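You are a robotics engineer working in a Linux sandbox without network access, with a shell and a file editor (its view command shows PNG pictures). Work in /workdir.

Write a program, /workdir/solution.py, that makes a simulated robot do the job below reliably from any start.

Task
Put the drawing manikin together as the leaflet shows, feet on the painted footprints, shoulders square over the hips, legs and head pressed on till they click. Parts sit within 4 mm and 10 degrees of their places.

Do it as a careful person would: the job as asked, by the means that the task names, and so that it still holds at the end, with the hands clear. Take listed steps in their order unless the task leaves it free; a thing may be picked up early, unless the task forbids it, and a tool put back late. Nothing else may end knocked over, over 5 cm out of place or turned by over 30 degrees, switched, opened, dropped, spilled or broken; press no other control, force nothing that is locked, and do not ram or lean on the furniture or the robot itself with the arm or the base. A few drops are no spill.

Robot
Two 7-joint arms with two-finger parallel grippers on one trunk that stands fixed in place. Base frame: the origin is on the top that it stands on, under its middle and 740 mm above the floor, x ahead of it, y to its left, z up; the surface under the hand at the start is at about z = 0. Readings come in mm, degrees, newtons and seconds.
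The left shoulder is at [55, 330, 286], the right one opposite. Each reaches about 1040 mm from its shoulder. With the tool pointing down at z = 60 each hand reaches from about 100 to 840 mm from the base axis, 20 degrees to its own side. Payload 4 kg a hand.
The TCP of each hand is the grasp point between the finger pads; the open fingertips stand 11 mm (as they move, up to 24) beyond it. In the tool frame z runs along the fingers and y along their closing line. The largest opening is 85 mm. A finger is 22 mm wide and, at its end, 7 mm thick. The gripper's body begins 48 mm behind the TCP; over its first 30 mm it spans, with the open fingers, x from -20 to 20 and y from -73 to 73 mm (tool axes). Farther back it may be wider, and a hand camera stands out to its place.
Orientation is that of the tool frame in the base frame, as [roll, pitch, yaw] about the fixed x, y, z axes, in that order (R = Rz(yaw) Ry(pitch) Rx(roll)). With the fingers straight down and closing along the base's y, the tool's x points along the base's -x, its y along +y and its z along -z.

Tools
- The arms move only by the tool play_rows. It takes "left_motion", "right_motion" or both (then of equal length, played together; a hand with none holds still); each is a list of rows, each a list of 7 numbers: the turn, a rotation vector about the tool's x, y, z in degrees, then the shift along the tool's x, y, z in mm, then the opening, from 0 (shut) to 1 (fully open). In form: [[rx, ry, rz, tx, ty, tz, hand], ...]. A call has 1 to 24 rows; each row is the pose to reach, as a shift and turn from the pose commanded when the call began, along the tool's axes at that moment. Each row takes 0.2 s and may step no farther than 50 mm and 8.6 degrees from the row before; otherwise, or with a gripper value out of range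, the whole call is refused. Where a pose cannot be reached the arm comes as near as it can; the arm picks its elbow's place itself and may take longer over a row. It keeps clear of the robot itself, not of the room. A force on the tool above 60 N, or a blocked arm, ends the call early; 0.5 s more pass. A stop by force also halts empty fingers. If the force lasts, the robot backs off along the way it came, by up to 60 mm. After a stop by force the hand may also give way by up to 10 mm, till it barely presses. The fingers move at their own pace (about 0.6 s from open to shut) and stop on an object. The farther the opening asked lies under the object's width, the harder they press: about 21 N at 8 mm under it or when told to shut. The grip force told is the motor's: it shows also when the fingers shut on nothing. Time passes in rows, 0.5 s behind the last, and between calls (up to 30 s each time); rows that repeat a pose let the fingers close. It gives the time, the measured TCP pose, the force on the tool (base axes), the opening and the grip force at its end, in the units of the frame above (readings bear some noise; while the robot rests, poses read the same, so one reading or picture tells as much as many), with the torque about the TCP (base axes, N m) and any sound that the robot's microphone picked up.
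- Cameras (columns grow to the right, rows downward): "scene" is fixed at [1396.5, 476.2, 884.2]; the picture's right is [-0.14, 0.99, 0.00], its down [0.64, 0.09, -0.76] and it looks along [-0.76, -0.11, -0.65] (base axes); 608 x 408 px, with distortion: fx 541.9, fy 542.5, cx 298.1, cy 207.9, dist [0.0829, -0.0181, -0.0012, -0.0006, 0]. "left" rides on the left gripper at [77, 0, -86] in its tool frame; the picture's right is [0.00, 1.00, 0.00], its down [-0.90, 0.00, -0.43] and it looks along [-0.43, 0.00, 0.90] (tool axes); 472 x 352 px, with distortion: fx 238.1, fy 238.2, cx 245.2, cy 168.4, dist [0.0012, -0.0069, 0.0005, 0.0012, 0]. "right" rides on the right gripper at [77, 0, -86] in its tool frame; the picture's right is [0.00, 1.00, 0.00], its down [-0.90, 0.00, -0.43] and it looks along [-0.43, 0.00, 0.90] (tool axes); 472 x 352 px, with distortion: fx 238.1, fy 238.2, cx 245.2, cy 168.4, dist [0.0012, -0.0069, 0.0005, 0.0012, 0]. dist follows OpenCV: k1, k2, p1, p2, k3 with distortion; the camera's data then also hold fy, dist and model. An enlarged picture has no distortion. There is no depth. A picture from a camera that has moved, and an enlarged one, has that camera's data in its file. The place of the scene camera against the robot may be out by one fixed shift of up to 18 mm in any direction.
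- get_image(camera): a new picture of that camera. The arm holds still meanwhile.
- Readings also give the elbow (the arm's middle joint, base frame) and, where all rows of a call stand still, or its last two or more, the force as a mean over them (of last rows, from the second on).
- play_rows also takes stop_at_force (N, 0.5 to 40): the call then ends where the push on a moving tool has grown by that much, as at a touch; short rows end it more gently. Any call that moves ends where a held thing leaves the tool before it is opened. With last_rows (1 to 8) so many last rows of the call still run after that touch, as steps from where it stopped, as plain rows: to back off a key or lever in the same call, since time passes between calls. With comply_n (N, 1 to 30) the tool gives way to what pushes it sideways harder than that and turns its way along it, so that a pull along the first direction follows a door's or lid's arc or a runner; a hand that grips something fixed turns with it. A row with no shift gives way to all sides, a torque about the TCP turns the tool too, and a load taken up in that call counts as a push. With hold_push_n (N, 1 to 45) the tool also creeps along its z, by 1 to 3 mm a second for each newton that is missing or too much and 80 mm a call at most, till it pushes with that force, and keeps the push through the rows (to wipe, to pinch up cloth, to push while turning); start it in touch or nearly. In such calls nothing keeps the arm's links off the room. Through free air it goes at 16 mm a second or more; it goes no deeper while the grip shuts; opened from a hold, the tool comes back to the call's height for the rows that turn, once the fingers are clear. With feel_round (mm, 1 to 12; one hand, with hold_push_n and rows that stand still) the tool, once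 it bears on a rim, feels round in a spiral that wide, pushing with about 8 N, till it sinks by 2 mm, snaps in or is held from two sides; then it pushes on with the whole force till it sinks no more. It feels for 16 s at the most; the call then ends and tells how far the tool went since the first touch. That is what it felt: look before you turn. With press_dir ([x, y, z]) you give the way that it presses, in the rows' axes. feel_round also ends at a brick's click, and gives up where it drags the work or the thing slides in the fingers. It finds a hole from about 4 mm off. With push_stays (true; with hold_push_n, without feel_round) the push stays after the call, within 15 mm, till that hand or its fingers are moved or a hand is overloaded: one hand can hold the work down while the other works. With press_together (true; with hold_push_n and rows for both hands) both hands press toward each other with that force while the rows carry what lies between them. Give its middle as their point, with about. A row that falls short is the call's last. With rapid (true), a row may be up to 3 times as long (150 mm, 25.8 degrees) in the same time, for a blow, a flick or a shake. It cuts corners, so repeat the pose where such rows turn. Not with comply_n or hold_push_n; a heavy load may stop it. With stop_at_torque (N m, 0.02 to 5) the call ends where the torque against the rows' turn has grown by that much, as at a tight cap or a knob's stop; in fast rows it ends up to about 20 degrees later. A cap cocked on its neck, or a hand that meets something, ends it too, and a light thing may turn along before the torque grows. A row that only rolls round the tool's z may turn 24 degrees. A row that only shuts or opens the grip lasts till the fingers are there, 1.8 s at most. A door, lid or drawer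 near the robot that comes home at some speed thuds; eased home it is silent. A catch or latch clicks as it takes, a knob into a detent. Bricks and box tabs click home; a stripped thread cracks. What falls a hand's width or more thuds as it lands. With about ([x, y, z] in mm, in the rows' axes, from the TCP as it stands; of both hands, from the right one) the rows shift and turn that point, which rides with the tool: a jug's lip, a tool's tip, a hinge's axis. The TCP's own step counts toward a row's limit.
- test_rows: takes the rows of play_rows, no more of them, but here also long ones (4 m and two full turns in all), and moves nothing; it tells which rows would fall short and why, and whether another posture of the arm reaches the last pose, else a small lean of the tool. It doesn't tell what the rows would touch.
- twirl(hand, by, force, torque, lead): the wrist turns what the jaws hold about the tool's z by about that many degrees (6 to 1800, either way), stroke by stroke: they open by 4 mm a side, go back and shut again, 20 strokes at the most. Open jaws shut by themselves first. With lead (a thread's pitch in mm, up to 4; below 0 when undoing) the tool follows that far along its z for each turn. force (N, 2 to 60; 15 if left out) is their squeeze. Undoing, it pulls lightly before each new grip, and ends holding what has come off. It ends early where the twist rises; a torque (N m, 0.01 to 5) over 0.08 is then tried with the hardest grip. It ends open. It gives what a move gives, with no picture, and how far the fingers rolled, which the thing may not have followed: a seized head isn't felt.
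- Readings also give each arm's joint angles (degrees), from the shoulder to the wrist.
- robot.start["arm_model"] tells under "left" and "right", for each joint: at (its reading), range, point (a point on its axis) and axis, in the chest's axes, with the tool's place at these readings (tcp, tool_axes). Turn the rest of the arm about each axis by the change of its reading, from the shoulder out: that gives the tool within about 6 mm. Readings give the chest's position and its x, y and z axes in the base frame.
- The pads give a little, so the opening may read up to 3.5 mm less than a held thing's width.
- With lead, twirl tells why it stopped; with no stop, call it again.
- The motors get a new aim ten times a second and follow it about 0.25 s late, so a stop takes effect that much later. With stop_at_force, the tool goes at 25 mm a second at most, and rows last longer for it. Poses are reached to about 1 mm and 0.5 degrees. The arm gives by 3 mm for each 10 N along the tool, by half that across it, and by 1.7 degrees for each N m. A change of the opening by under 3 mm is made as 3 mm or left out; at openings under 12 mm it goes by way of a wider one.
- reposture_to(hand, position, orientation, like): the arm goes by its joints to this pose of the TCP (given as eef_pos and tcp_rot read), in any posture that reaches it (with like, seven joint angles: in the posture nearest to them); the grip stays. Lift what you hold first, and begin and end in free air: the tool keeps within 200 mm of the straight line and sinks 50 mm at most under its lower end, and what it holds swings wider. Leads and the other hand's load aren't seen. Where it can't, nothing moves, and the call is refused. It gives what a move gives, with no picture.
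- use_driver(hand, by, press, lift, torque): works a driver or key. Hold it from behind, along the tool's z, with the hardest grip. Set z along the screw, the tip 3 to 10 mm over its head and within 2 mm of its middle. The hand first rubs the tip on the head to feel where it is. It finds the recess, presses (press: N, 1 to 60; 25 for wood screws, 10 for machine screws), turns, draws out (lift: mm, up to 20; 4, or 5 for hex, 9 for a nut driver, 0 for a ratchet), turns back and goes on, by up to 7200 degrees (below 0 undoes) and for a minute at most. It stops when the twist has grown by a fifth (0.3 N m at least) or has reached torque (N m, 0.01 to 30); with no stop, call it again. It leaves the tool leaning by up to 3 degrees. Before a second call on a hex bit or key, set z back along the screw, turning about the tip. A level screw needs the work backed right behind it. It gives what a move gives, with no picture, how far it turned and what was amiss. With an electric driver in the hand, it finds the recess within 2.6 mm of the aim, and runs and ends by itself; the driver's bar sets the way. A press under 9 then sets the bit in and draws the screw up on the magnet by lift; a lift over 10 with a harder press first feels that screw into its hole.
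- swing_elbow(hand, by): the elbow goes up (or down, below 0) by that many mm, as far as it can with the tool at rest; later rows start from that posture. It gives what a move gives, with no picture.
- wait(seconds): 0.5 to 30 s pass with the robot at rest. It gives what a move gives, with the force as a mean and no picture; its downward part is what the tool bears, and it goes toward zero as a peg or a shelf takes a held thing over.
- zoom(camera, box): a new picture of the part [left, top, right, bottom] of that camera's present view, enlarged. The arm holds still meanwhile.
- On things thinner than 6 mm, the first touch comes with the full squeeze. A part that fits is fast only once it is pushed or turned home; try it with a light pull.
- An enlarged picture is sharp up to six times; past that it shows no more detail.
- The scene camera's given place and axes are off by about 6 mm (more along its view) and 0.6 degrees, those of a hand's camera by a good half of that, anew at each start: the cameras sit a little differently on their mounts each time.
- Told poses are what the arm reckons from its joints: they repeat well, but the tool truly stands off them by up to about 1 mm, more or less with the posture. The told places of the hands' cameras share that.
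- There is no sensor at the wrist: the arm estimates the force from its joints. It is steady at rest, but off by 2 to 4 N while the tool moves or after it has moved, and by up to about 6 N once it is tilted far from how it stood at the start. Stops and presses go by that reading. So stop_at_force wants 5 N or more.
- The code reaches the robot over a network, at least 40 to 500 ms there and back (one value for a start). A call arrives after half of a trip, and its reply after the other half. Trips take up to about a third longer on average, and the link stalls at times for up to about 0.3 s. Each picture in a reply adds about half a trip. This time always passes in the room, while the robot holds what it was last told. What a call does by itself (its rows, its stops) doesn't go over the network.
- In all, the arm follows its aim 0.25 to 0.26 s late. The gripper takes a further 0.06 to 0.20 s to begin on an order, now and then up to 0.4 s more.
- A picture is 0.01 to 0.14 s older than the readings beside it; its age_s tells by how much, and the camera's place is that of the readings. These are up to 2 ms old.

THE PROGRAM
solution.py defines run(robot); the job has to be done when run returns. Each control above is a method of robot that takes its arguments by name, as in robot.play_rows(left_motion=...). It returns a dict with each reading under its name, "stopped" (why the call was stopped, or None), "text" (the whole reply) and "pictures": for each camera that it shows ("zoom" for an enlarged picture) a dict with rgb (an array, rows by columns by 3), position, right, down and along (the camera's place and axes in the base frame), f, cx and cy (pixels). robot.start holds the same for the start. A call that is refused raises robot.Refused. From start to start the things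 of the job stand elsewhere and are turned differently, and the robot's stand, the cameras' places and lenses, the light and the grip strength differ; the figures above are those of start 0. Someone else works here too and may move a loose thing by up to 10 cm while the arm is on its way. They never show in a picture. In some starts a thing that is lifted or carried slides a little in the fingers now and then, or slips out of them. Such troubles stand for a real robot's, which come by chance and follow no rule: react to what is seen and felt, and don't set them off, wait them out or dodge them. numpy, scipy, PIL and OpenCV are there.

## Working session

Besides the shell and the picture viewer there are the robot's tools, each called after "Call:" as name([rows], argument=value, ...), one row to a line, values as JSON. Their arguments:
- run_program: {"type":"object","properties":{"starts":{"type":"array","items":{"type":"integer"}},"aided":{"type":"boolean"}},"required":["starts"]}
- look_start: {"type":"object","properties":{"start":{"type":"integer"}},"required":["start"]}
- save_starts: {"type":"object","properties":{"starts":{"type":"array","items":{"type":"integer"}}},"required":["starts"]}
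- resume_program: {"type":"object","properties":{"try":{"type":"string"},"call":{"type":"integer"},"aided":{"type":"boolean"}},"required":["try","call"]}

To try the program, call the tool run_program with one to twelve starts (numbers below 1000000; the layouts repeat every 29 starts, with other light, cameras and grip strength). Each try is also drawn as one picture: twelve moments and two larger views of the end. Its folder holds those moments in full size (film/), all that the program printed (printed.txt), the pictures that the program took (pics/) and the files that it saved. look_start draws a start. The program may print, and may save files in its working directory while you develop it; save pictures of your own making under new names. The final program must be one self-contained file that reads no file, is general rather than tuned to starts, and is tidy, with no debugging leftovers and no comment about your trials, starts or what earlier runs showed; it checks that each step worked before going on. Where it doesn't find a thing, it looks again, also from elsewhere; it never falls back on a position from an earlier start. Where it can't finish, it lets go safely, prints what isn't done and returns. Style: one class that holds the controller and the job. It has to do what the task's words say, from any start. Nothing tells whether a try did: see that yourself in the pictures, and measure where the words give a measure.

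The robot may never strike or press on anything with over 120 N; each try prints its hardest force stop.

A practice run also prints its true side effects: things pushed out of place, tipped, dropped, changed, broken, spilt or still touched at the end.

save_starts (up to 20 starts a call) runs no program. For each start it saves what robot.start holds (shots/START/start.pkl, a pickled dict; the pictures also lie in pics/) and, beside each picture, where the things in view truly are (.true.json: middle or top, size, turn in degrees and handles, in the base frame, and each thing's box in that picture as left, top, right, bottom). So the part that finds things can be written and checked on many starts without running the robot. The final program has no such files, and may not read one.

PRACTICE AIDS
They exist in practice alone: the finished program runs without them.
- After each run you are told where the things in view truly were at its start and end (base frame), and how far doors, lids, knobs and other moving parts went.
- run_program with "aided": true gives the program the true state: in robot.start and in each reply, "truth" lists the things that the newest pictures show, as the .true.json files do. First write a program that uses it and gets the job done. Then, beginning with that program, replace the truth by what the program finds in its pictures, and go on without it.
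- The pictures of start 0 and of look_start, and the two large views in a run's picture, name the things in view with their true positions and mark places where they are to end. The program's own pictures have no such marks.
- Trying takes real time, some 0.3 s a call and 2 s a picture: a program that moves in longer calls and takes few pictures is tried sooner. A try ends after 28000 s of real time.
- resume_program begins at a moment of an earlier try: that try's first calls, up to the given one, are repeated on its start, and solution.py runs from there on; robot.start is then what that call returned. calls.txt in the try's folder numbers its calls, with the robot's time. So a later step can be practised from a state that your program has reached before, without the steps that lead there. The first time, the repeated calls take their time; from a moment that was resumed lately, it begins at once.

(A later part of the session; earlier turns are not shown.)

Call:
run_program(starts=[290,295,309,298], aided=true)

```text
start 290: the program ran to its end; ended at 682 s after 302 calls; force stops 0; side effects: none; picture: runs/045_start290/film.png
truly, at the start (base frame, mm): manikin hips middle [221.0, 255.0, 41.0], turned -79.0 degrees; waist ball middle [529.0, 277.0, 20.0], turned -59.0 degrees; manikin chest middle [315.0, 286.0, 47.0], turned 38.0 degrees; manikin arm middle [549.0, 539.0, 81.0], turned -135.0 degrees; manikin arm middle [592.0, 582.0, 81.0], turned 45.0 degrees; manikin neck middle [485.0, 489.0, 16.0], turned 166.0 degrees; manikin leg middle [278.0, 351.0, 80.0], turned -88.0 degrees; manikin leg middle [274.0, 184.0, 80.0], turned 54.0 degrees; manikin head middle [774.0, 497.0, 28.0], turned 158.0 degrees; weighted plinth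 middle [429.0, 349.0, 26.0], turned 45.0 degrees; leaflet middle [272.0, 595.0, 133.0], turned 41.0 degrees; manikin work board middle [450.0, 327.0, 68.0], turned 45.0 degrees
truly, at the end (base frame, mm): manikin hips middle [427.0, 348.0, 189.0], turned -134.0 degrees; waist ball middle [427.0, 348.0, 198.0], turned -15.0 degrees; manikin chest middle [428.0, 348.0, 244.0], turned 46.0 degrees; manikin arm middle [449.0, 370.0, 204.0], turned 46.0 degrees; manikin arm middle [406.0, 326.0, 204.0], turned -134.0 degrees; manikin neck middle [428.0, 348.0, 264.0], turned -178.0 degrees; manikin leg middle [425.0, 332.0, 100.0], turned 47.0 degrees; manikin leg middle [444.0, 352.0, 100.0], turned 46.0 degrees; manikin head middle [428.0, 348.0, 288.0], turned -157.0 degrees; weighted plinth middle [428.0, 349.0, 26.0], turned 46.0 degrees; manikin work board middle [450.0, 327.0, 68.0], turned 45.0 degrees
The aim is spoiled by
Trying again: the arm doesn't go onto its seat.
The aim is spoiled by
The look round gives
The manikin is put together.
clock 682.0

start 295: the program ran to its end; ended at 649 s after 292 calls; force stops 0; side effects: none; picture: runs/045_start295/film.png
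truly, at the start (base frame, mm): manikin hips middle [735.0, -576.0, 41.0], turned 137.0 degrees; waist ball middle [486.0, -544.0, 20.0], turned 100.0 degrees; manikin chest middle [456.0, -146.0, 47.0], turned 55.0 degrees; manikin arm middle [239.0, -229.0, 81.0], turned -45.0 degrees; manikin arm middle [195.0, -185.0, 81.0], turned 135.0 degrees; manikin neck middle [327.0, -296.0, 16.0], turned 46.0 degrees; manikin leg middle [481.0, -443.0, 80.0], turned -4.0 degrees; manikin leg middle [580.0, -502.0, 80.0], turned 169.0 degrees; manikin head middle [236.0, -324.0, 28.0], turned -44.0 degrees; weighted plinth middle [429.0, -349.0, 26.0], turned 135.0 degrees; leaflet middle [307.0, -604.0, 133.0], turned 140.0 degrees; manikin work board middle [450.0, -327.0, 68.0], turned 135.0 degrees
truly, at the end (base frame, mm): manikin hips middle [430.0, -349.0, 189.0], turned -44.0 degrees; waist ball middle [430.0, -350.0, 198.0], turned 53.0 degrees; manikin chest middle [430.0, -349.0, 244.0], turned -45.0 degrees; manikin arm middle [451.0, -371.0, 204.0], turned -45.0 degrees; manikin arm middle [408.0, -328.0, 204.0], turned 135.0 degrees; manikin neck middle [430.0, -349.0, 264.0], turned 36.0 degrees; manikin leg middle [426.0, -332.0, 100.0], turned 136.0 degrees; manikin leg middle [446.0, -352.0, 100.0], turned 134.0 degrees; manikin head middle [430.0, -349.0, 288.0], turned 21.0 degrees; manikin work board middle [450.0, -327.0, 68.0], turned 135.0 degrees; weighted plinth middle [429.0, -349.0, 26.0], turned 135.0 degrees
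The aim is spoiled by
The look round gives
The aim is spoiled by
The look round gives
The manikin is put together.
clock 649.3

start 309: the program ran to its end; ended at 809 s after 398 calls; force stops 0; side effects: none; picture: runs/045_start309/film.png
truly, at the start (base frame, mm): manikin hips middle [756.0, -438.0, 41.0], turned 91.0 degrees; waist ball middle [589.0, -446.0, 20.0], turned -3.0 degrees; manikin chest middle [274.0, -187.0, 47.0], turned 136.0 degrees; manikin arm middle [239.0, -229.0, 81.0], turned -45.0 degrees; manikin arm middle [195.0, -185.0, 81.0], turned 135.0 degrees; manikin neck middle [523.0, -269.0, 16.0], turned 131.0 degrees; manikin leg middle [485.0, -436.0, 80.0], turned 109.0 degrees; manikin leg middle [648.0, -539.0, 80.0], turned 94.0 degrees; manikin head middle [131.0, -197.0, 28.0], turned -137.0 degrees; weighted plinth middle [429.0, -349.0, 26.0], turned 135.0 degrees; manikin work board middle [450.0, -327.0, 68.0], turned 135.0 degrees; leaflet middle [281.0, -601.0, 133.0], turned 146.0 degrees
truly, at the end (base frame, mm): manikin hips middle [429.0, -348.0, 189.0], turned 135.0 degrees; waist ball middle [429.0, -348.0, 198.0], turned 69.0 degrees; manikin chest middle [429.0, -348.0, 244.0], turned -46.0 degrees; manikin arm middle [450.0, -370.0, 204.0], turned -46.0 degrees; manikin arm middle [408.0, -326.0, 204.0], turned 134.0 degrees; manikin neck middle [429.0, -348.0, 264.0], turned 117.0 degrees; manikin leg middle [446.0, -351.0, 100.0], turned 134.0 degrees; manikin leg middle [426.0, -331.0, 100.0], turned 135.0 degrees; manikin head middle [429.0, -348.0, 288.0], turned -43.0 degrees; leaflet middle [281.0, -601.0, 133.0], turned 146.0 degrees; weighted plinth middle [429.0,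 -348.0, 26.0], turned 135.0 degrees; manikin work board middle [450.0, -327.0, 68.0], turned 135.0 degrees
The aim is spoiled by
The look round gives
Trying again: the arm's hook has caught above its slot.
The aim is spoiled by
The look round gives
The arm doesn't show clearly on its seat, but it went on and lies nowhere else.
The look round gives
The manikin is put together.
clock 808.8

start 298: the program ran to its end; ended at 1107 s after 474 calls; force stops 0; side effects: none; picture: runs/045_start298/film.png
truly, at the start (base frame, mm): manikin hips middle [586.0, -662.0, 41.0], turned 22.0 degrees; waist ball middle [641.0, -287.0, 13.0], turned -89.0 degrees; manikin chest middle [317.0, -86.0, 47.0], turned 83.0 degrees; manikin arm middle [239.0, -229.0, 81.0], turned -45.0 degrees; manikin arm middle [195.0, -185.0, 81.0], turned 135.0 degrees; manikin neck middle [492.0, -103.0, 7.0], turned -56.0 degrees; manikin leg middle [574.0, -318.0, 80.0], turned 130.0 degrees; manikin leg middle [477.0, -439.0, 80.0], turned 150.0 degrees; manikin head middle [328.0, -286.0, 28.0], turned 23.0 degrees; leaflet middle [246.0, -576.0, 133.0], turned 138.0 degrees; weighted plinth middle [429.0, -348.0, 26.0], turned 135.0 degrees; manikin work board middle [451.0, -327.0, 68.0], turned 135.0 degrees
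truly, at the end (base frame, mm): manikin hips middle [426.0, -351.0, 189.0], turned 139.0 degrees; waist ball middle [426.0, -351.0, 198.0], turned -144.0 degrees; manikin chest middle [426.0, -351.0, 244.0], turned -41.0 degrees; manikin arm middle [449.0, -371.0, 204.0], turned -41.0 degrees; manikin arm middle [404.0, -331.0, 204.0], turned 139.0 degrees; manikin neck middle [421.0, -339.0, 266.0], turned -148.0 degrees; manikin leg middle [443.0, -353.0, 100.0], turned 139.0 degrees; manikin leg middle [422.0, -335.0, 100.0], turned 139.0 degrees; manikin head middle [427.0, -353.0, 289.0], turned 15.0 degrees; weighted plinth middle [426.0, -351.0, 26.0], turned 139.0 degrees; manikin work board middle [451.0, -327.0, 68.0], turned 135.0 degrees; leaflet middle [246.0, -576.0, 133.0], turned 138.0 degrees
The aim is spoiled by
The look round gives
Trying again: the arm's hook has caught above its slot.
The look round gives
Trying again: the arm has not stayed on its seat.
Trying again: the hand has no room to take the arm.
Trying again: the hand has no room to take the arm.
The aim is spoiled by
The look round gives
The look round gives
Trying again: the arm finds no way there.
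The neck doesn't show clearly on its seat, but it went on and lies nowhere else.
The manikin is put together.
clock 1107.4
```

```bash
cd /workdir; grep -n "grip neck" runs/045_start298/detail.txt; awk '/grip neck/{f=1} f' runs/045_start298/detail.txt | cut -c1-200 | grep -v " repo " | head -120
```

```text
389:===== grip neck 72 ('cost', 234, 'width', 15, 'at', array([ 7.1, 17.5, -4.9]), 'z', array([-0.3, -0.8,  0.5]), 'y', array([-0.9,  0.4, -0. ]), 'tilt', 28) 2.3
393:===== grip neck 72 ('cost', 232, 'width', 15, 'at', array([ 6.9, 17.6, -4.9]), 'z', array([-0.3, -0.8,  0.5]), 'y', array([-0.9,  0.4, -0. ]), 'tilt', 29) 2.2
===== grip neck 72 ('cost', 234, 'width', 15, 'at', array([ 7.1, 17.5, -4.9]), 'z', array([-0.3, -0.8,  0.5]), 'y', array([-0.9,  0.4, -0. ]), 'tilt', 28) 2.3
 872.6 play r 11  [ 475.8 -169.7  104. ] q [-155  -26 -160  131  -99   20  119] F [-1.3 -1.5 -0.8] w 29.6 0.0 
       identify 148 [ 130. -188.    8.] ['neck'] -> ('neck', array([ 130.8, -188.1,    7.6]), [0.37, 0.93, -0.01], 1.72) 1.2
       fit confirm 149 ['neck'] [-0.2 -0.2  0.5] [-0.5  0.1  0.8] 0.98
===== grip neck 72 ('cost', 232, 'width', 15, 'at', array([ 6.9, 17.6, -4.9]), 'z', array([-0.3, -0.8,  0.5]), 'y', array([-0.9,  0.4, -0. ]), 'tilt', 29) 2.2
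 877.6 play r 3  [ 455.1 -127.2   88.4] q [-138  -30 -150  133 -114   23  125] F [-1.7 -1.3 -1. ] w 29.6 0.0 
       fit confirm 150 ['neck'] [ 0.  -0.3  1.2] [ 0.2 -0.3 -0. ] 0.98
 881.5 play r 15 {'stop_at_force': 9} [ 484.  -108.9   28.2] q [-136  -44 -148  129 -126   32  131] F [-2.7 -1.5  0.1] w 29.6 0.1 
 882.6 play r 1  [ 484.  -108.8   28.2] q [-136  -44 -148  129 -126   32  131] F [-2.6 -1.5  0.2] w 15.0 31.2 
 887.2 play r 20 {'stop_at_force': 7} [ 484.4 -109.6   64.3] q [-136  -38 -148  128 -116   27  123] F [-1.6 -1.8 -1.6] w 15.0 30.9 
 892.4 play r 19  [ 373.9 -314.5  338.6] q [ -87  -41 -100  106   21   72   78] F [-3.4  2.4 -3.9] w 15.0 31.2 
 902.5 play r 16  [ 369.3 -332.1  349.9] q [-82 -26 -98 108  25  72  88] F [-2.4  1.5 -2.4] w 15.0 30.1 
 905.6 play r 4  [ 374.9 -313.9  339.1] q [ -93  -32 -115  106   30   77   66] F [-4.1  2.1 -2.4] w 15.0 30.9 
 909.4 play r 4  [ 374.3 -314.1  440.8] q [ -89  -24 -112   95   36   92   74] F [-1.9  2.1 -2.9] w 15.0 31.0 
 911.5 play r 4  [ 375.7 -313.7  339.5] q [ -93  -32 -116  106   30   77   65] F [-3.2  1.8 -1.6] w 15.0 30.7 
 915.2 play r 4  [ 376.2 -313.9  440.3] q [ -90  -24 -112   94   36   91   74] F [-3.9  1.9 -3. ] w 15.0 31.1 
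 917.3 play r 4  [ 374.9 -313.5  339.5] q [ -93  -31 -116  106   31   77   66] F [-1.5  1.9 -3. ] w 15.0 30.5 
Trying again: the arm finds no way there.
 919.2 play r 5  [ 432.8 -288.4  340.3] q [ -82  -22 -114  118   50   59   65] F [-3.7  0.1 -3.4] w 15.0 31.0 
       fit measure_seat 152 ['chest'] [ 2.9 -0.5 -1. ] [-0.2 -0.1  1. ] 0.81
 921.5 play r 3  [ 410.2 -331.6  323.6] q [ -76  -14 -109  127   56   56   59] F [-3.8  1.  -3.3] w 15.0 30.8 
       fit measure_seat 154 ['chest'] [-3.2  1.3 -1. ] [0.  0.1 0.4] 0.81
       fit measure_seat 154 ['chest'] [-0.4  0.   0.1] [-0.   0.  -0.4] 0.83
 923.9 play r 6 {'stop_at_force': 8} [ 411.  -333.7  302.1] q [ -81  -18 -111  129   56   51   57] F [-4.8  1.  -3.2] w 15.0 30.7 
 925.4 play r 12 {'stop_at_force': 7} [ 412.  -333.4  298.7] q [ -81  -19 -111  129   56   50   57] F [-4.9 -0.1 -2.3] w 15.0 30.8 ["stopped in row 5 (right hand): the force on the tool changed by as 
 942.3 play r 2 {'hold_push_n': 11, 'feel_round': 4} [ 412.6 -333.5  297.4] q [ -81  -21 -109  129   54   48   58] F [-4.7  1.5  5. ] w 15.0 30.4 ['the right tool went since the first touch: [0.1, -0.
 946.7 play r 19 {'hold_push_n': 11} [ 412.7 -333.6  287.7] q [ -81  -23 -109  131   55   45   57] F [-4.7  1.7  8.1] w 15.0 31.4 
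 948.2 play r 1  [ 412.6 -333.5  287.8] q [ -81  -23 -109  130   55   45   57] F [-3.5  0.6 -3.2] w 22.1 0.1 
 949.5 play r 4  [ 381.8 -298.3  312.9] q [ -69  -19 -108  126   49   59   59] F [-3.8 -0.1 -3.7] w 22.1 0.1 
       fit measure_seat 155 ['chest'] [ 0.3 -0.1 -0.2] [-0.  -0.  -0.4] 0.73
       fit inspect 155 ['neck'] [ 0.   0.1 -1.3] [-0.3  0.1 -0. ] 0.35
       fit inspect 155 ['neck'] [ 0.   0.1 -8.5] [0.1 0.1 0. ] 0.31
       fit inspect 155 ['neck'] [-0.   0.   1.3] [-0. -0. -0.] 0.11
 961.0 play r 2  [ 379.7 -315.4  398.8] q [-107  -18  -82   88  -18   95  144] F [-1.8 -1.5 -0.9] w 22.1 0.2 
 962.7 play r 2  [ 379.8 -315.4  398.7] q [-107  -18  -82   88  -18   95  144] F [-1.8 -1.3 -1. ] w 85.3 0.1 
       fit measure_seat 156 ['chest'] [0.2 0.1 0.3] [0.2 0.  0.1] 0.88
       fit inspect 156 ['neck'] [-0.1  0.   7.8] [-0.1 -0.3 -0. ] 0.19
       fit inspect 156 ['neck'] [ 0.  -0.  -2.7] [ 0.1  0.2 -0. ] 0.24
       fit inspect 156 ['neck'] [ 0.1 -0.  -5.8] [ 0.1  0.2 -0. ] 0.24
 966.5 play r 4  [ 422.1 -403.3  398.4] q [-139  -22  -97   80  -22   97  159] F [-0.2 -0.1 -0.9] w 85.3 0.1 
       fit measure_seat 157 ['chest'] [ 0.3 -1.   0.2] [-0.  -0.  -0.3] 0.77
       fit inspect 157 ['neck'] [ 0.  -0.  -0.2] [0.  0.1 0. ] 0.08
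       fit inspect 157 ['neck'] [ 0.   0.  -0.4] [-0.   0.1 -0. ] 0.13
       fit inspect 157 ['neck'] [-0.1  0.   1.5] [-0.1 -0.2  0.1] 0.18
 970.7 play r 4  [ 472.4 -317.1  399.1] q [-136  -28 -100   72  -28  101  148] F [-0.1  0.3 -1.3] w 85.3 0.0 
       fit measure_seat 158 ['chest'] [ 0.4  0.7 -0.1] [-0.  -0.   0.3] 0.73
       fit inspect 158 ['neck'] [ 0. -0. -1.] [0.  0.2 0. ] 0.17
       fit inspect 158 ['neck'] [-0.  -0.1 -1.8] [ 0.2 -0.   0. ] 0.22
       fit inspect 158 ['neck'] [ 0.1 -0.1 -4.7] [ 0.3  0.3 -0.1] 0.15
 976.0 play r 4  [ 435.6 -263.3  301.8] q [-118  -29  -97   94  -29   83  144] F [-0.5 -0.3 -0.7] w 85.3 0.0 
       identify 160 [116.  57.  30.] ['head'] -> ('head', array([117.1,  58.2,  29.7]), [-0.0, -0.0, 1.0], 1.85) 0.1
 979.1 play r 7  [273.9 -99.3 302.8] q [-68 -34 -74 104 -32  87 119] F [-0.4  0.4 -1.1] w 85.3 0.1 
       identify 162 [117.  58.  30.] ['head'] -> ('head', array([116.1,  59.6,  29.9]), [-0.0, -0.0, 1.0], 1.82) 0.1
 982.4 play r 12  [ 597.7 -426.4  300.3] q [-165  -45 -114   60  -41   96  158] F [-1.8  0.  -1.3] w 85.3 0.0 
 985.1 play r 10  [443.2 -85.4 302.4] q [-108  -38 -102   80  -37   90  122] F [-0.7 -0.7 -0.7] w 85.3 0.0 
       identify 165 [116.  60.  30.] ['head'] -> ('head', array([116.8,  59.5,  29.7]), [-0.0, 0.0, 1.0], 1.8) 0.1
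 987.4 play r 7  [ 613.8 -257.6  302.2] q [-149  -47 -113   56  -43   99  140] F [-0.8  0.3 -1.8] w 85.3 0.0 
       identify 167 [117.  60.  30.] ['head'] -> ('head', array([117.5,  58.3,  29.6]), [-0.0, -0.0, 1.0], 1.81) 0.2
 990.3 play r 9  [ 272.5 -253.9  302.3] q [-68 -27 -54 115 -22  82 141] F [ 0.  -0.6 -1.3] w 85.3 0.1 
       identify 169 [117.  58.  30.] ['head'] -> ('head', array([116. ,  58.3,  29.9]), [-0.0, -0.0, 1.0], 1.81) 0.2
 992.6 play r 5  [ 398.4 -349.8  269.3] q [-100  -26  -83  113  -16   58  142] F [-1.2  0.9 -0.8] w 85.3 0.2 
       identify 171 [-814.   23.   20.] [] -> None 2.4
       identify 172 [-813.  -72.   20.] [] -> None 2.0
1001.6 play r 10  [285.7  24.2 304.7] q [ -95  -31 -110   86  -42   96  136] F [ 0.1  0.4 -1.5] w 85.3 0.1 
1005.9 play r 15  [ 744.9 -401.3  270.3] q [-164  -59 -110   37  -44   90  141] F [-1.5  0.2 -0.1] w 85.3 0.1 
       identify 175 [-827. -154.   20.] [] -> None 2.2
1012.6 play r 16  [ 116.5 -168.8  304.2] q [-46 -39 -31 127 -30 102 141] F [-0.1 -0.2 -0.1] w 85.3 0.0 
       identify 177 [116.  58.  30.] ['head'] -> ('head', array([114.4,  59. ,  29.8]), [-0.0, -0.0, 1.0], 1.82) 0.2
1029.7 play r 3  [ 559.9 -555.7  270.1] q [-164  -36 -117   83  -28   62  166] F [-1.7  0.3 -0.6] w 85.3 0.1 
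The neck doesn't show clearly on its seat, but it went on and lies nowhere else.
===== grip head 12 ('cost', 23, 'width', 27, 'at', array([-0. , -0. , 27.9]), 'z', array([ 0.,  0., -1.]), 'y', array([0.9, 0.5, 0. ]), 'tilt', 0) 3.3
1044.7 play r 3  [ 559.6 -555.5  310.4] q [-164  -34 -115   78  -26   68  165] F [-0.9  0.6 -2.1] w 41.1 0.2 
1054.5 play r 3  [ 329. -288.  122.] q [-128  -23 -120  132  -31   41  148] F [-0.3  0.3 -1. ] w 41.1 0.1 
       identify 180 [114.  59.  30.] ['head'] -> ('head', array([116. ,  58.1,  29.8]), [-0.0, -0.0, 1.0], 1.72) 0.1
       fit confirm 181 ['head'] [0.  0.  0.3] [-0.  -0.   0.6] 0.75
===== grip head 12 ('cost', 18, 'width', 27, 'at', array([-0. , -0. , 27.9]), 'z', array([ 0.,  0., -1.]), 'y', array([1. , 0.3, 0. ]), 'tilt', 0) 3.0
1059.6 play r 3  [ 328.8 -286.2  109. ] q [-128  -26 -119  133  -36   39  138] F [-0.8 -0.6 -0.9] w 41.1 0.0 
       fit confirm 182 ['head'] [ 0.2 -0.  -0.3] [-0.   0.   0.4] 0.74
1064.0 play r 15 {'stop_at_force': 9} [ 327.8 -286.7   37.9] q [-144  -35 -136  138  -58   28  159] F [-0.4 -0.4 -1.4] w 41.1 0.1 
1065.1 play r 1  [ 327.7 -286.2   37.8] q [-143  -35 -136  138  -58   28  159] F [-0.4 -0.6 -1.4] w 26.5 30.3 
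1069.7 play r 20 {'stop_at_force': 7} [ 328.6 -286.5   74.1] q [-136  -30 -127  135  -46   34  148] F [-0.8 -0.1 -2.4] w 26.5 31.0 
1082.7 play r 5  [ 327.5 -286.   190.1] q [-111  -15 -104  125  -19   53  120] F [-1.1 -0.2 -2.2] w 26.5 30.6 
1087.0 play r 2  [ 380.4 -353.8  348.2] q [-114  -20  -83   96  -20   86  127] F [-0.5  0.1 -0.8] w 26.5 30.8 
       fit measure_seat 184 ['chest', 'neck'] [-0.6  0.1  0.1] [ 0.1  0.  -0.2] 0.79
1089.7 play r 3  [ 427.1 -351.   332.7] q [-129  -26  -95   91  -26   87  129] F [-1.5  0.2 -0.6] w 26.5 30.7 
       fit measure_seat 186 ['chest', 'neck'] [-0.2  0.  -0.6] [0.1 0.  0.3] 0.52
       fit measure_seat 186 ['chest', 'neck'] [ 0.3 -0.4 -0. ] [-0. -0.  0.] 0.6
1096.2 play r 6 {'stop_at_force': 8} [ 426.1 -351.   310.4] q [-130  -27  -96   94  -27   84  130] F [-0.4 -0.1 -0.7] w 26.5 30.3 
1098.3 play r 8 {'stop_at_force': 7} [ 427.7 -351.3  302.6] q [-130  -27  -96   96  -27   82  131] F [-0.6 -0.3 -1. ] w 26.5 31.4 ["stopped in row 8 (right hand): the force on the tool changed by as m
1099.8 play r 5 {'hold_push_n': 22} [ 427.6 -352.5  298.2] q [-130  -27  -96   97  -27   81  131] F [-2.3 -0.4 21.1] w 26.5 30.6 
1101.4 play r 5 {'hold_push_n': 26} [ 428.5 -353.   293.2] q [-130  -27  -97   97  -28   80  131] F [-1.9 -1.9 21. ] w 25.8 30.9 ['heard: snap']
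1102.8 play r 1  [ 428.5 -353.2  293.4] q [-130  -27  -97   97  -28   80  131] F [-1.7 -0.5 -1.2] w 32.6 0.1 
1104.2 play r 4  [ 426.9 -351.4  338. ] q [-129  -25  -95   90  -25   88  128] F [-0.2 -0.1 -1.3] w 32.6 0.1 
       fit measure_seat 187 ['chest', 'neck'] [ 0.2 -0.8  0.2] [ 0.  -0.   3.7] 0.56
       fit inspect 187 ['head'] [-0.1  0.1  4. ] [-1.6 -1.6  0.8] 0.63
The manikin is put together.
1107.4 play r 5  [ 563.8 -449.4  339.7] q [-166  -41 -111   61  -38  100  135] F [ 0.2 -0.5 -1.8] w 32.6 0.0 
```

```bash
cd /workdir/dev && python3 show.py ../runs/045_start298/log.pkl '[150,151,152,153,154,155,156,157,158,184,186,187]' 4 0.8; cat show.py; sed -n 1,85p ../src/15_shapes.py | grep -n -i -A8 '"neck"\|"ball"\|"chest"'
```

```text
import sys,pickle,numpy as np,cv2
def sheet(ims,cols,path='/tmp/a.png',scale=1):
    h=max(i.shape[0] for i in ims);w=max(i.shape[1] for i in ims);rows=(len(ims)+cols-1)//cols
    W=np.zeros((h*rows,w*cols,3),np.uint8)
    for k,i in enumerate(ims): W[(k//cols)*h:(k//cols)*h+i.shape[0],(k%cols)*w:(k%cols)*w+i.shape[1]]=i
    if scale!=1: W=cv2.resize(W,None,fx=scale,fy=scale,interpolation=cv2.INTER_AREA if scale<1 else cv2.INTER_CUBIC)
    cv2.imwrite(path,W[...,::-1])
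if __name__=='__main__':
    L=pickle.load(open(sys.argv[1],'rb'));idx=eval(sys.argv[2]) if len(sys.argv)>2 and sys.argv[2]!='-' else range(len(L))
    ims=[]
    for i in idx:
        im=L[i]['rgb'].copy();cv2.putText(im,f"{i} {L[i].get('tag','')}",(3,14),0,.5,(255,0,255),1);ims.append(im)
    sheet(ims,int(sys.argv[3]) if len(sys.argv)>3 else 3,scale=float(sys.argv[4]) if len(sys.argv)>4 else 1)
```

View /tmp/a.png

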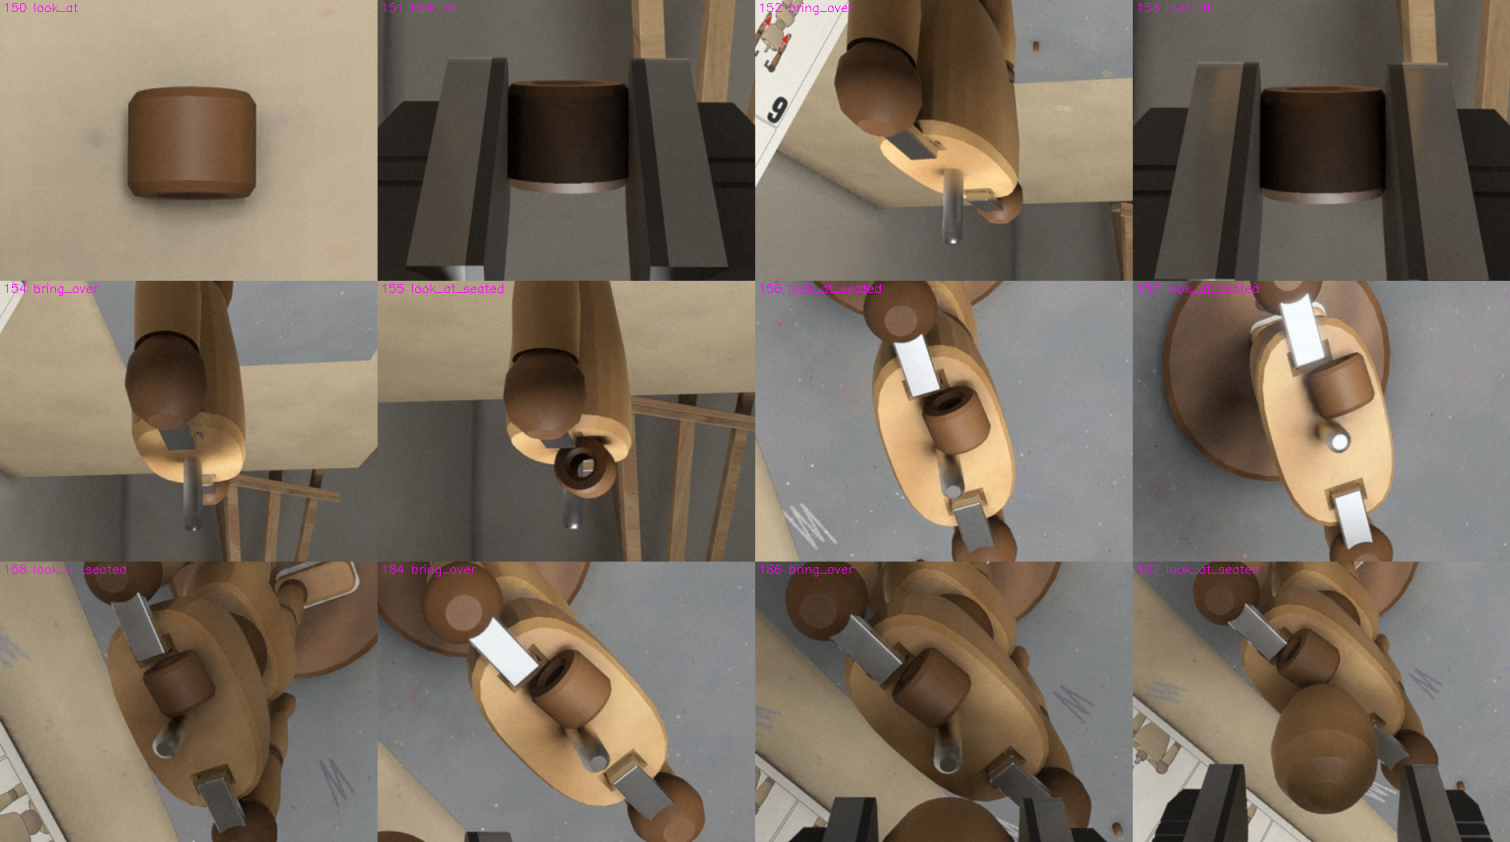

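```bash
cd /workdir; ls; wc -l src/*.py; cat src/60_main.py
```

```text
dev
final_ctx15a.py
pics
runs
shots
solution.py
src
src_ctx10
src_ctx12a
src_ctx13a
src_ctx14a
src_ctx15a
src_ctx4
src_ctx5
src_ctx6
src_ctx8
src_ctx9
start0
   356 src/10_head.py
   168 src/15_shapes.py
   100 src/17_parts.py
   202 src/20_vision.py
   170 src/25_detect.py
   445 src/30_motion.py
   305 src/40_look.py
   448 src/50_job.py
   281 src/60_main.py
  2475 total

    # ------------------------------------------------------------ checking the figure

    def look_at_seated(self, thing):
        return self.look(self.hand, np.vstack([self.seat_points(thing.kind, thing.seat), joined([thing]).points]), 10)

    def sides(self, thing):
        """Brings the camera to one side of a part's seat after another, and yields at each."""
        for x, y in CIRCLE[::11] * 55:
            if self.face(self.hand, apply(self.seat_pose(thing.kind, thing.seat), (x, y, 0)), 240):
                yield

    def inspect(self, thing):
        """Measures how a part sits on the figure. Tells how far it is above its seat, or None if it isn't seen."""
        view = self.look_at_seated(thing)
        try:
            self.measure_seat([view], thing.kind, thing.seat)
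        except RuntimeError:
            return None
        seat = self.seat_pose(thing.kind, thing.seat)
        off, most = None, 0.45
        for rise in np.linspace(0, PARTS[thing.kind].entry, 2 + (PARTS[thing.kind].entry > 15)):
            thing.place = seat @ shift(z=rise)
            moved, share = self.measure([view], [thing], thing.place, (0.4, 0.4, 4, 2, 2, 5), grow=0.3)
            if share > most + 0.05:
                off, most = inverse(seat) @ moved @ thing.place, share
            if most > 0.6:
                break
        thing.place = seat
        if off is None:
            return None
        if PARTS[thing.kind].spins <= 2:
            thing.place = seat @ turn("z", heading(off))
        return off[2, 3]

    def inspect_anew(self, thing):
        """As inspect, but from one other side after another till the part is seen."""
        rises = (self.inspect(thing) for _ in self.sides(thing))
        return next((rise for rise in rises if rise is not None), None)

    def lodged_place(self, arm):
        """Where an arm is if views from several sides show its hook caught above the slot, else None."""
        views = [self.look_at_seated(arm) for _ in self.sides(arm)]
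        try:
            self.measure_seat(views, arm.kind, arm.seat)
        except RuntimeError:
            return None
        seat = arm.place = self.seat_pose(arm.kind, arm.seat)
        views, body = self.amid(views, [arm], 0.3), joined([arm])
        starts = [turn("y", inward) for inward in (0, 6)]
        starts += [shift(x, y, 9) @ turn("y", inward) @ turn("x", forward)
                   for (x, y), inward, forward in product([(0, 0), *CIRCLE[::8] * 3], (0, 7), (-7, 0, 7))]
        fits = [fit(views, body, seat, (3, 3, 5, 6, 6, 8), 3, seat @ start @ inverse(seat)) for start in starts]
        moved = max(fits, key=lambda each: evidence(views, body, each))
        place = moved @ seat
        return place if len(views) > 1 and agreement(views, body, moved) > 0.3 and place[2, 3] > seat[2, 3] + 3.5 else None

    def measure_stand(self, chest):
        """Sets right where the parts under the chest are, for what turns the chest may turn them along."""
        lower = self.figure[:1 + ORDER.index("chest")]
        views = [self.look_at(self.hand, lower, 10) for _ in self.sides(chest)]
        moved, share = self.measure(views, lower, lower[0].place, (5, 5, 0.3, 0.1, 0.1, 5), 6) if views else (None, 0)
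        for thing in lower if share > 0.45 else []:
            thing.place = moved @ thing.place

    def twist(self, thing):
        """By how much a part of the figure is turned against the one that carries it."""
        return wrap(heading(inverse(self.seat_pose(thing.kind, thing.seat)) @ thing.place), 180)

    def askew_part(self, thing):
        """The part put on last, or else the chest, if it is turned too far and can still be set right."""
        askew = [t for t in self.figure[1:] if (t is thing or t.kind == "chest") and not t.clicked and abs(self.twist(t)) > 5.5]
        return askew[0] if askew else None

    def press_home(self, thing):
        """Presses on the top of a part with the shut fingers."""
        hand = self.hand
        top = apply(thing.place, (0, 0, SHAPES[thing.kind].points[:, 2].max())) + fingertip(0) * UP
        blocks, spheres = self.obstacles(hand, but=thing), hand_spheres(0)
        goals = [pose(top + 22 * UP) @ turn("z", yaw) @ turn("x", 180) @ shift(y=3) for yaw in range(0, 360, 30)]
        if not self.visit_nearest(hand, goals, lambda goal: self.path_test(hand, [goal, goal @ shift(z=25)], blocks, spheres), 0):
            raise RuntimeError(f"the hand can't get at the top of the {thing.kind}")
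        above, clicks = self.tool(hand), self.clicks
        self.line(hand, above @ shift(z=25), step=3, stop_at_force=7)
        self.press(32, [self.tool(hand)] * 8)
        self.line(hand, above @ shift(z=-15), step=15)
        thing.clicked, thing.pressed = self.clicks > clicks, True

    def adjust(self, thing, rise):
        """Grips a part of the figure, and turns and pushes it to where it belongs."""
        hand, seat = self.hand, self.seat_pose(thing.kind, thing.seat)
        thing.place = shift(z=max(rise, 0)) @ thing.place
        grip = self.choose_grip(thing, grips_of(thing), [SimpleNamespace(place=seat, entry=rise, aside=(0, 0), drawback=0)])
        if grip is None or not self.line_up(thing, grip, []):
            raise RuntimeError(f"the hand finds no grip to set the {thing.kind} right")
        self.close_on(thing, grip)
        moved = pose(thing.place[:3, 3]) @ turn("z", -self.twist(thing)) @ pose(-thing.place[:3, 3])
        self.play(hand, between(self.tool(hand), moved @ self.tool(hand), step_angle=3))
        self.move_figure(thing, moved)
        self.work_down(thing.place[:3, 3], self.tool(hand)[2, 3] - rise + 2)
        thing.place = seat
        self.let_go()

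    def check(self, thing):
        """Makes sure that the part put on last sits right, and the chest with it."""
        for _ in range(4):
            rise = self.inspect(thing)
            if thing.kind == "arm" and (thing.stuck or rise is None or rise > 3):
                place = self.lodged_place(thing)
                if place is not None:
                    self.figure, self.unchecked = self.figure[:-1], None
                    self.loose.append(changed(thing, place=place, merit=2))
                    raise RuntimeError("the arm's hook has caught above its slot")
            if rise is None:
                rise = self.inspect_anew(thing)
            if rise is None:
                self.search([thing.kind])
                if self.has_found([thing.kind]) or (PARTS[thing.kind].clicks and not thing.clicked):
                    self.figure, self.unchecked = self.figure[:-1], None
                    raise RuntimeError(f"the {thing.kind} has not stayed on its seat")
                print(f"The {thing.kind} doesn't show clearly on its seat, but it went on and lies nowhere else.")
                rise = 0.0
            askew = self.askew_part(thing)
            if askew is not None and askew is not thing:
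                self.measure_stand(askew)
                askew = self.askew_part(thing)
            if askew is not None:
                self.adjust(askew, 0)
            elif PARTS[thing.kind].clicks and not thing.clicked and (rise > 3 or not thing.pressed):
                self.press_home(thing)
            elif rise > 3 and not thing.clicked:
                self.adjust(thing, rise)
            else:
                self.unchecked = None
                return
        raise RuntimeError(f"the {thing.kind} doesn't sit right")

    def has_dropped_on(self, kind):
        """Whether two views show a part that was lost on its seat; if so, it counts as put on."""
        for seat in self.free_seats(kind):
            thing = SimpleNamespace(kind=kind, seat=seat, place=self.seat_pose(kind, seat), stuck=True, clicked=False,
                                    pressed=False)
            self.figure.append(thing)
            if self.inspect(thing) is not None and self.inspect_anew(thing) is not None:
                self.unchecked = thing
                return True
            self.figure.pop()
        return False

    # ------------------------------------------------------------ the job

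    def loose_parts(self, kind):
        """The loose parts of a kind; doubtful ones only where there are no others."""
        things = [t for t in self.loose if t.kind == kind]
        return [t for t in things if t.merit > SURE] or things

    def has_found(self, kinds):
        """Whether all loose parts of some kinds have been seen beyond doubt."""
        found = [t.kind for t in self.loose if t.kind in kinds and t.merit > SURE]
        return all(found.count(kind) >= self.sought().count(kind) for kind in kinds)

    def search(self, kinds):
        """Looks from one place after another till all parts of some kinds are found.

        It begins where a part was lost, goes over the board, and ends with a circle round the first place."""
        end = np.sign(apply(inverse(self.board), self.arms[self.hand].shoulder)[0])
        lost = [spot * (1, 1, 0) for spot in self.last_seen]
        circle = [spot + (x, y, 0) for spot in lost for x, y in CIRCLE[::4] * 230]
        for spot in lost + list(apply(self.board, STATIONS * (end, 1, 1))) + circle:
            if not self.has_found(kinds) and self.face(self.hand, spot, 400):
                self.scan(self.hand)
        if self.has_found(kinds):
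            self.last_seen = []

    def survey(self):
        """Finds the board and the parts, and moves the farther arm out of the way."""
        self.find_workplace()
        self.scan(self.far)
        self.work_with(self.near)
        self.set_grip(self.hand, 20)
        for spot in apply(self.board, STATIONS[:3]):
            if self.mount_share[self.hand] < CALIBRATED and self.face(self.hand, spot, 400):
                self.calibrate(self.hand)
        if not any(self.face(self.hand, spot, 400) and self.locate_board(self.hand) for spot in apply(self.board, STATIONS)):
            raise RuntimeError("the nearer hand gets no view of the board")
        self.scan(self.hand)
        self.search(PARTS)

    def fetch(self, kind):
        """Finds and takes the next part of a kind, unless it turns out to be on its seat.

        The far hand, if it is near enough, picks up an arm that lies, and has a turn where the near one keeps failing."""
        if not self.has_found([kind]):
            self.work_with(self.near)
            seat = self.seat_pose(kind, self.free_seats(kind)[0])
            if self.face(self.hand, seat[:3, 3], 240) and self.has_dropped_on(kind):
                return
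            self.search([kind])
        things = self.loose_parts(kind)
        if not things:
            self.surprises += 1
            raise RuntimeError(f"no {kind} is to be found")
        self.reaches += 1
        distance = min(np.linalg.norm(thing.place[:3, 3] - self.arms[self.far].shoulder) for thing in things)
        in_reach = distance < 850 and not any(map(is_hanging, things))
        far_turns = (1, 2) if kind == "arm" else (4, 5)
        self.work_with(self.far if self.reaches % 6 in far_turns and in_reach else self.near)
        self.take(things)
        self.reaches = 0

    def place_held(self):
        """Seats the held part, or sets it down if that can't be done. An arm from the rack is set down only at the last."""
        thing = self.held
        thing.attempts += 1
        hung = is_hanging(changed(thing, place=thing.rest))
        to_seat = thing.attempts <= (9 if hung else 3) and self.hand == self.near
        goal = self.choose_goal(self.seat_goals(thing.kind)) if to_seat else None
        if goal is not None:
            self.seat(goal)
        elif to_seat and hung:
            raise RuntimeError("there is no way to the arm's seat")
        elif self.is_offering(thing) and thing.attempts <= 3:
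            self.hand_over()
        else:
            self.set_down()

    def step(self):
        """Does what comes next."""
        if self.surprises >= 2:
            self.find_board_again()
        if self.unchecked is not None:
            self.check(self.unchecked)
        elif self.held is None:
            self.fetch(self.missing()[0])
        else:
            self.place_held()

    def assemble(self):
        """Takes step after step, and tries again what fails, for as long as the figure keeps growing."""
        most, idle = 0, 0
        while self.missing() or self.unchecked is not None:
            idle += 1
            if len(self.figure) > most:
                most, idle, self.failed_aims = len(self.figure), 0, []
            if self.wedged:
                raise RuntimeError("the arm is caught on something")
            if idle > 20:
                raise RuntimeError("too many attempts have failed")
            try:
                self.step()
            except RuntimeError as trouble:
                print(f"Trying again: {trouble}.")
                self.failed_aims.append(self.aim)

    def withdraw(self):
        """Lets go of what is still held and takes the hand away from the figure."""
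        hand = self.hand
        if self.held is not None:
            try:
                self.set_down()
            except RuntimeError:
                self.line(hand, shift(z=-self.tool(hand)[2, 3]) @ self.tool(hand), step=5, stop_at_force=6)
                self.let_go()
        self.visit_nearest(hand, [self.figure[0].place @ shift(x, y, 330) @ turn("z", yaw) @ turn("x", 180)
                                  for x, y in CIRCLE[::4] * 170 for yaw in range(0, 360, 45)])

    def build(self):
        try:
            self.survey()
            self.assemble()
            askew = [thing.kind for thing in self.figure[1:] if abs(self.twist(thing)) > 10]
            print(f"Not done: the {askew[0]} has locked askew." if askew else "The manikin is put together.")
        except RuntimeError as trouble:
            undone = [f"the {t.kind} set right" for t in [self.unchecked] if t] + [f"{kind} put on" for kind in self.missing()]
            print(f"Giving up: {trouble}. Not done: {', '.join(undone)}.")
        if self.overviews and not self.wedged:
            self.withdraw()


def run(robot):
    ManikinBuilder(robot).build()
```

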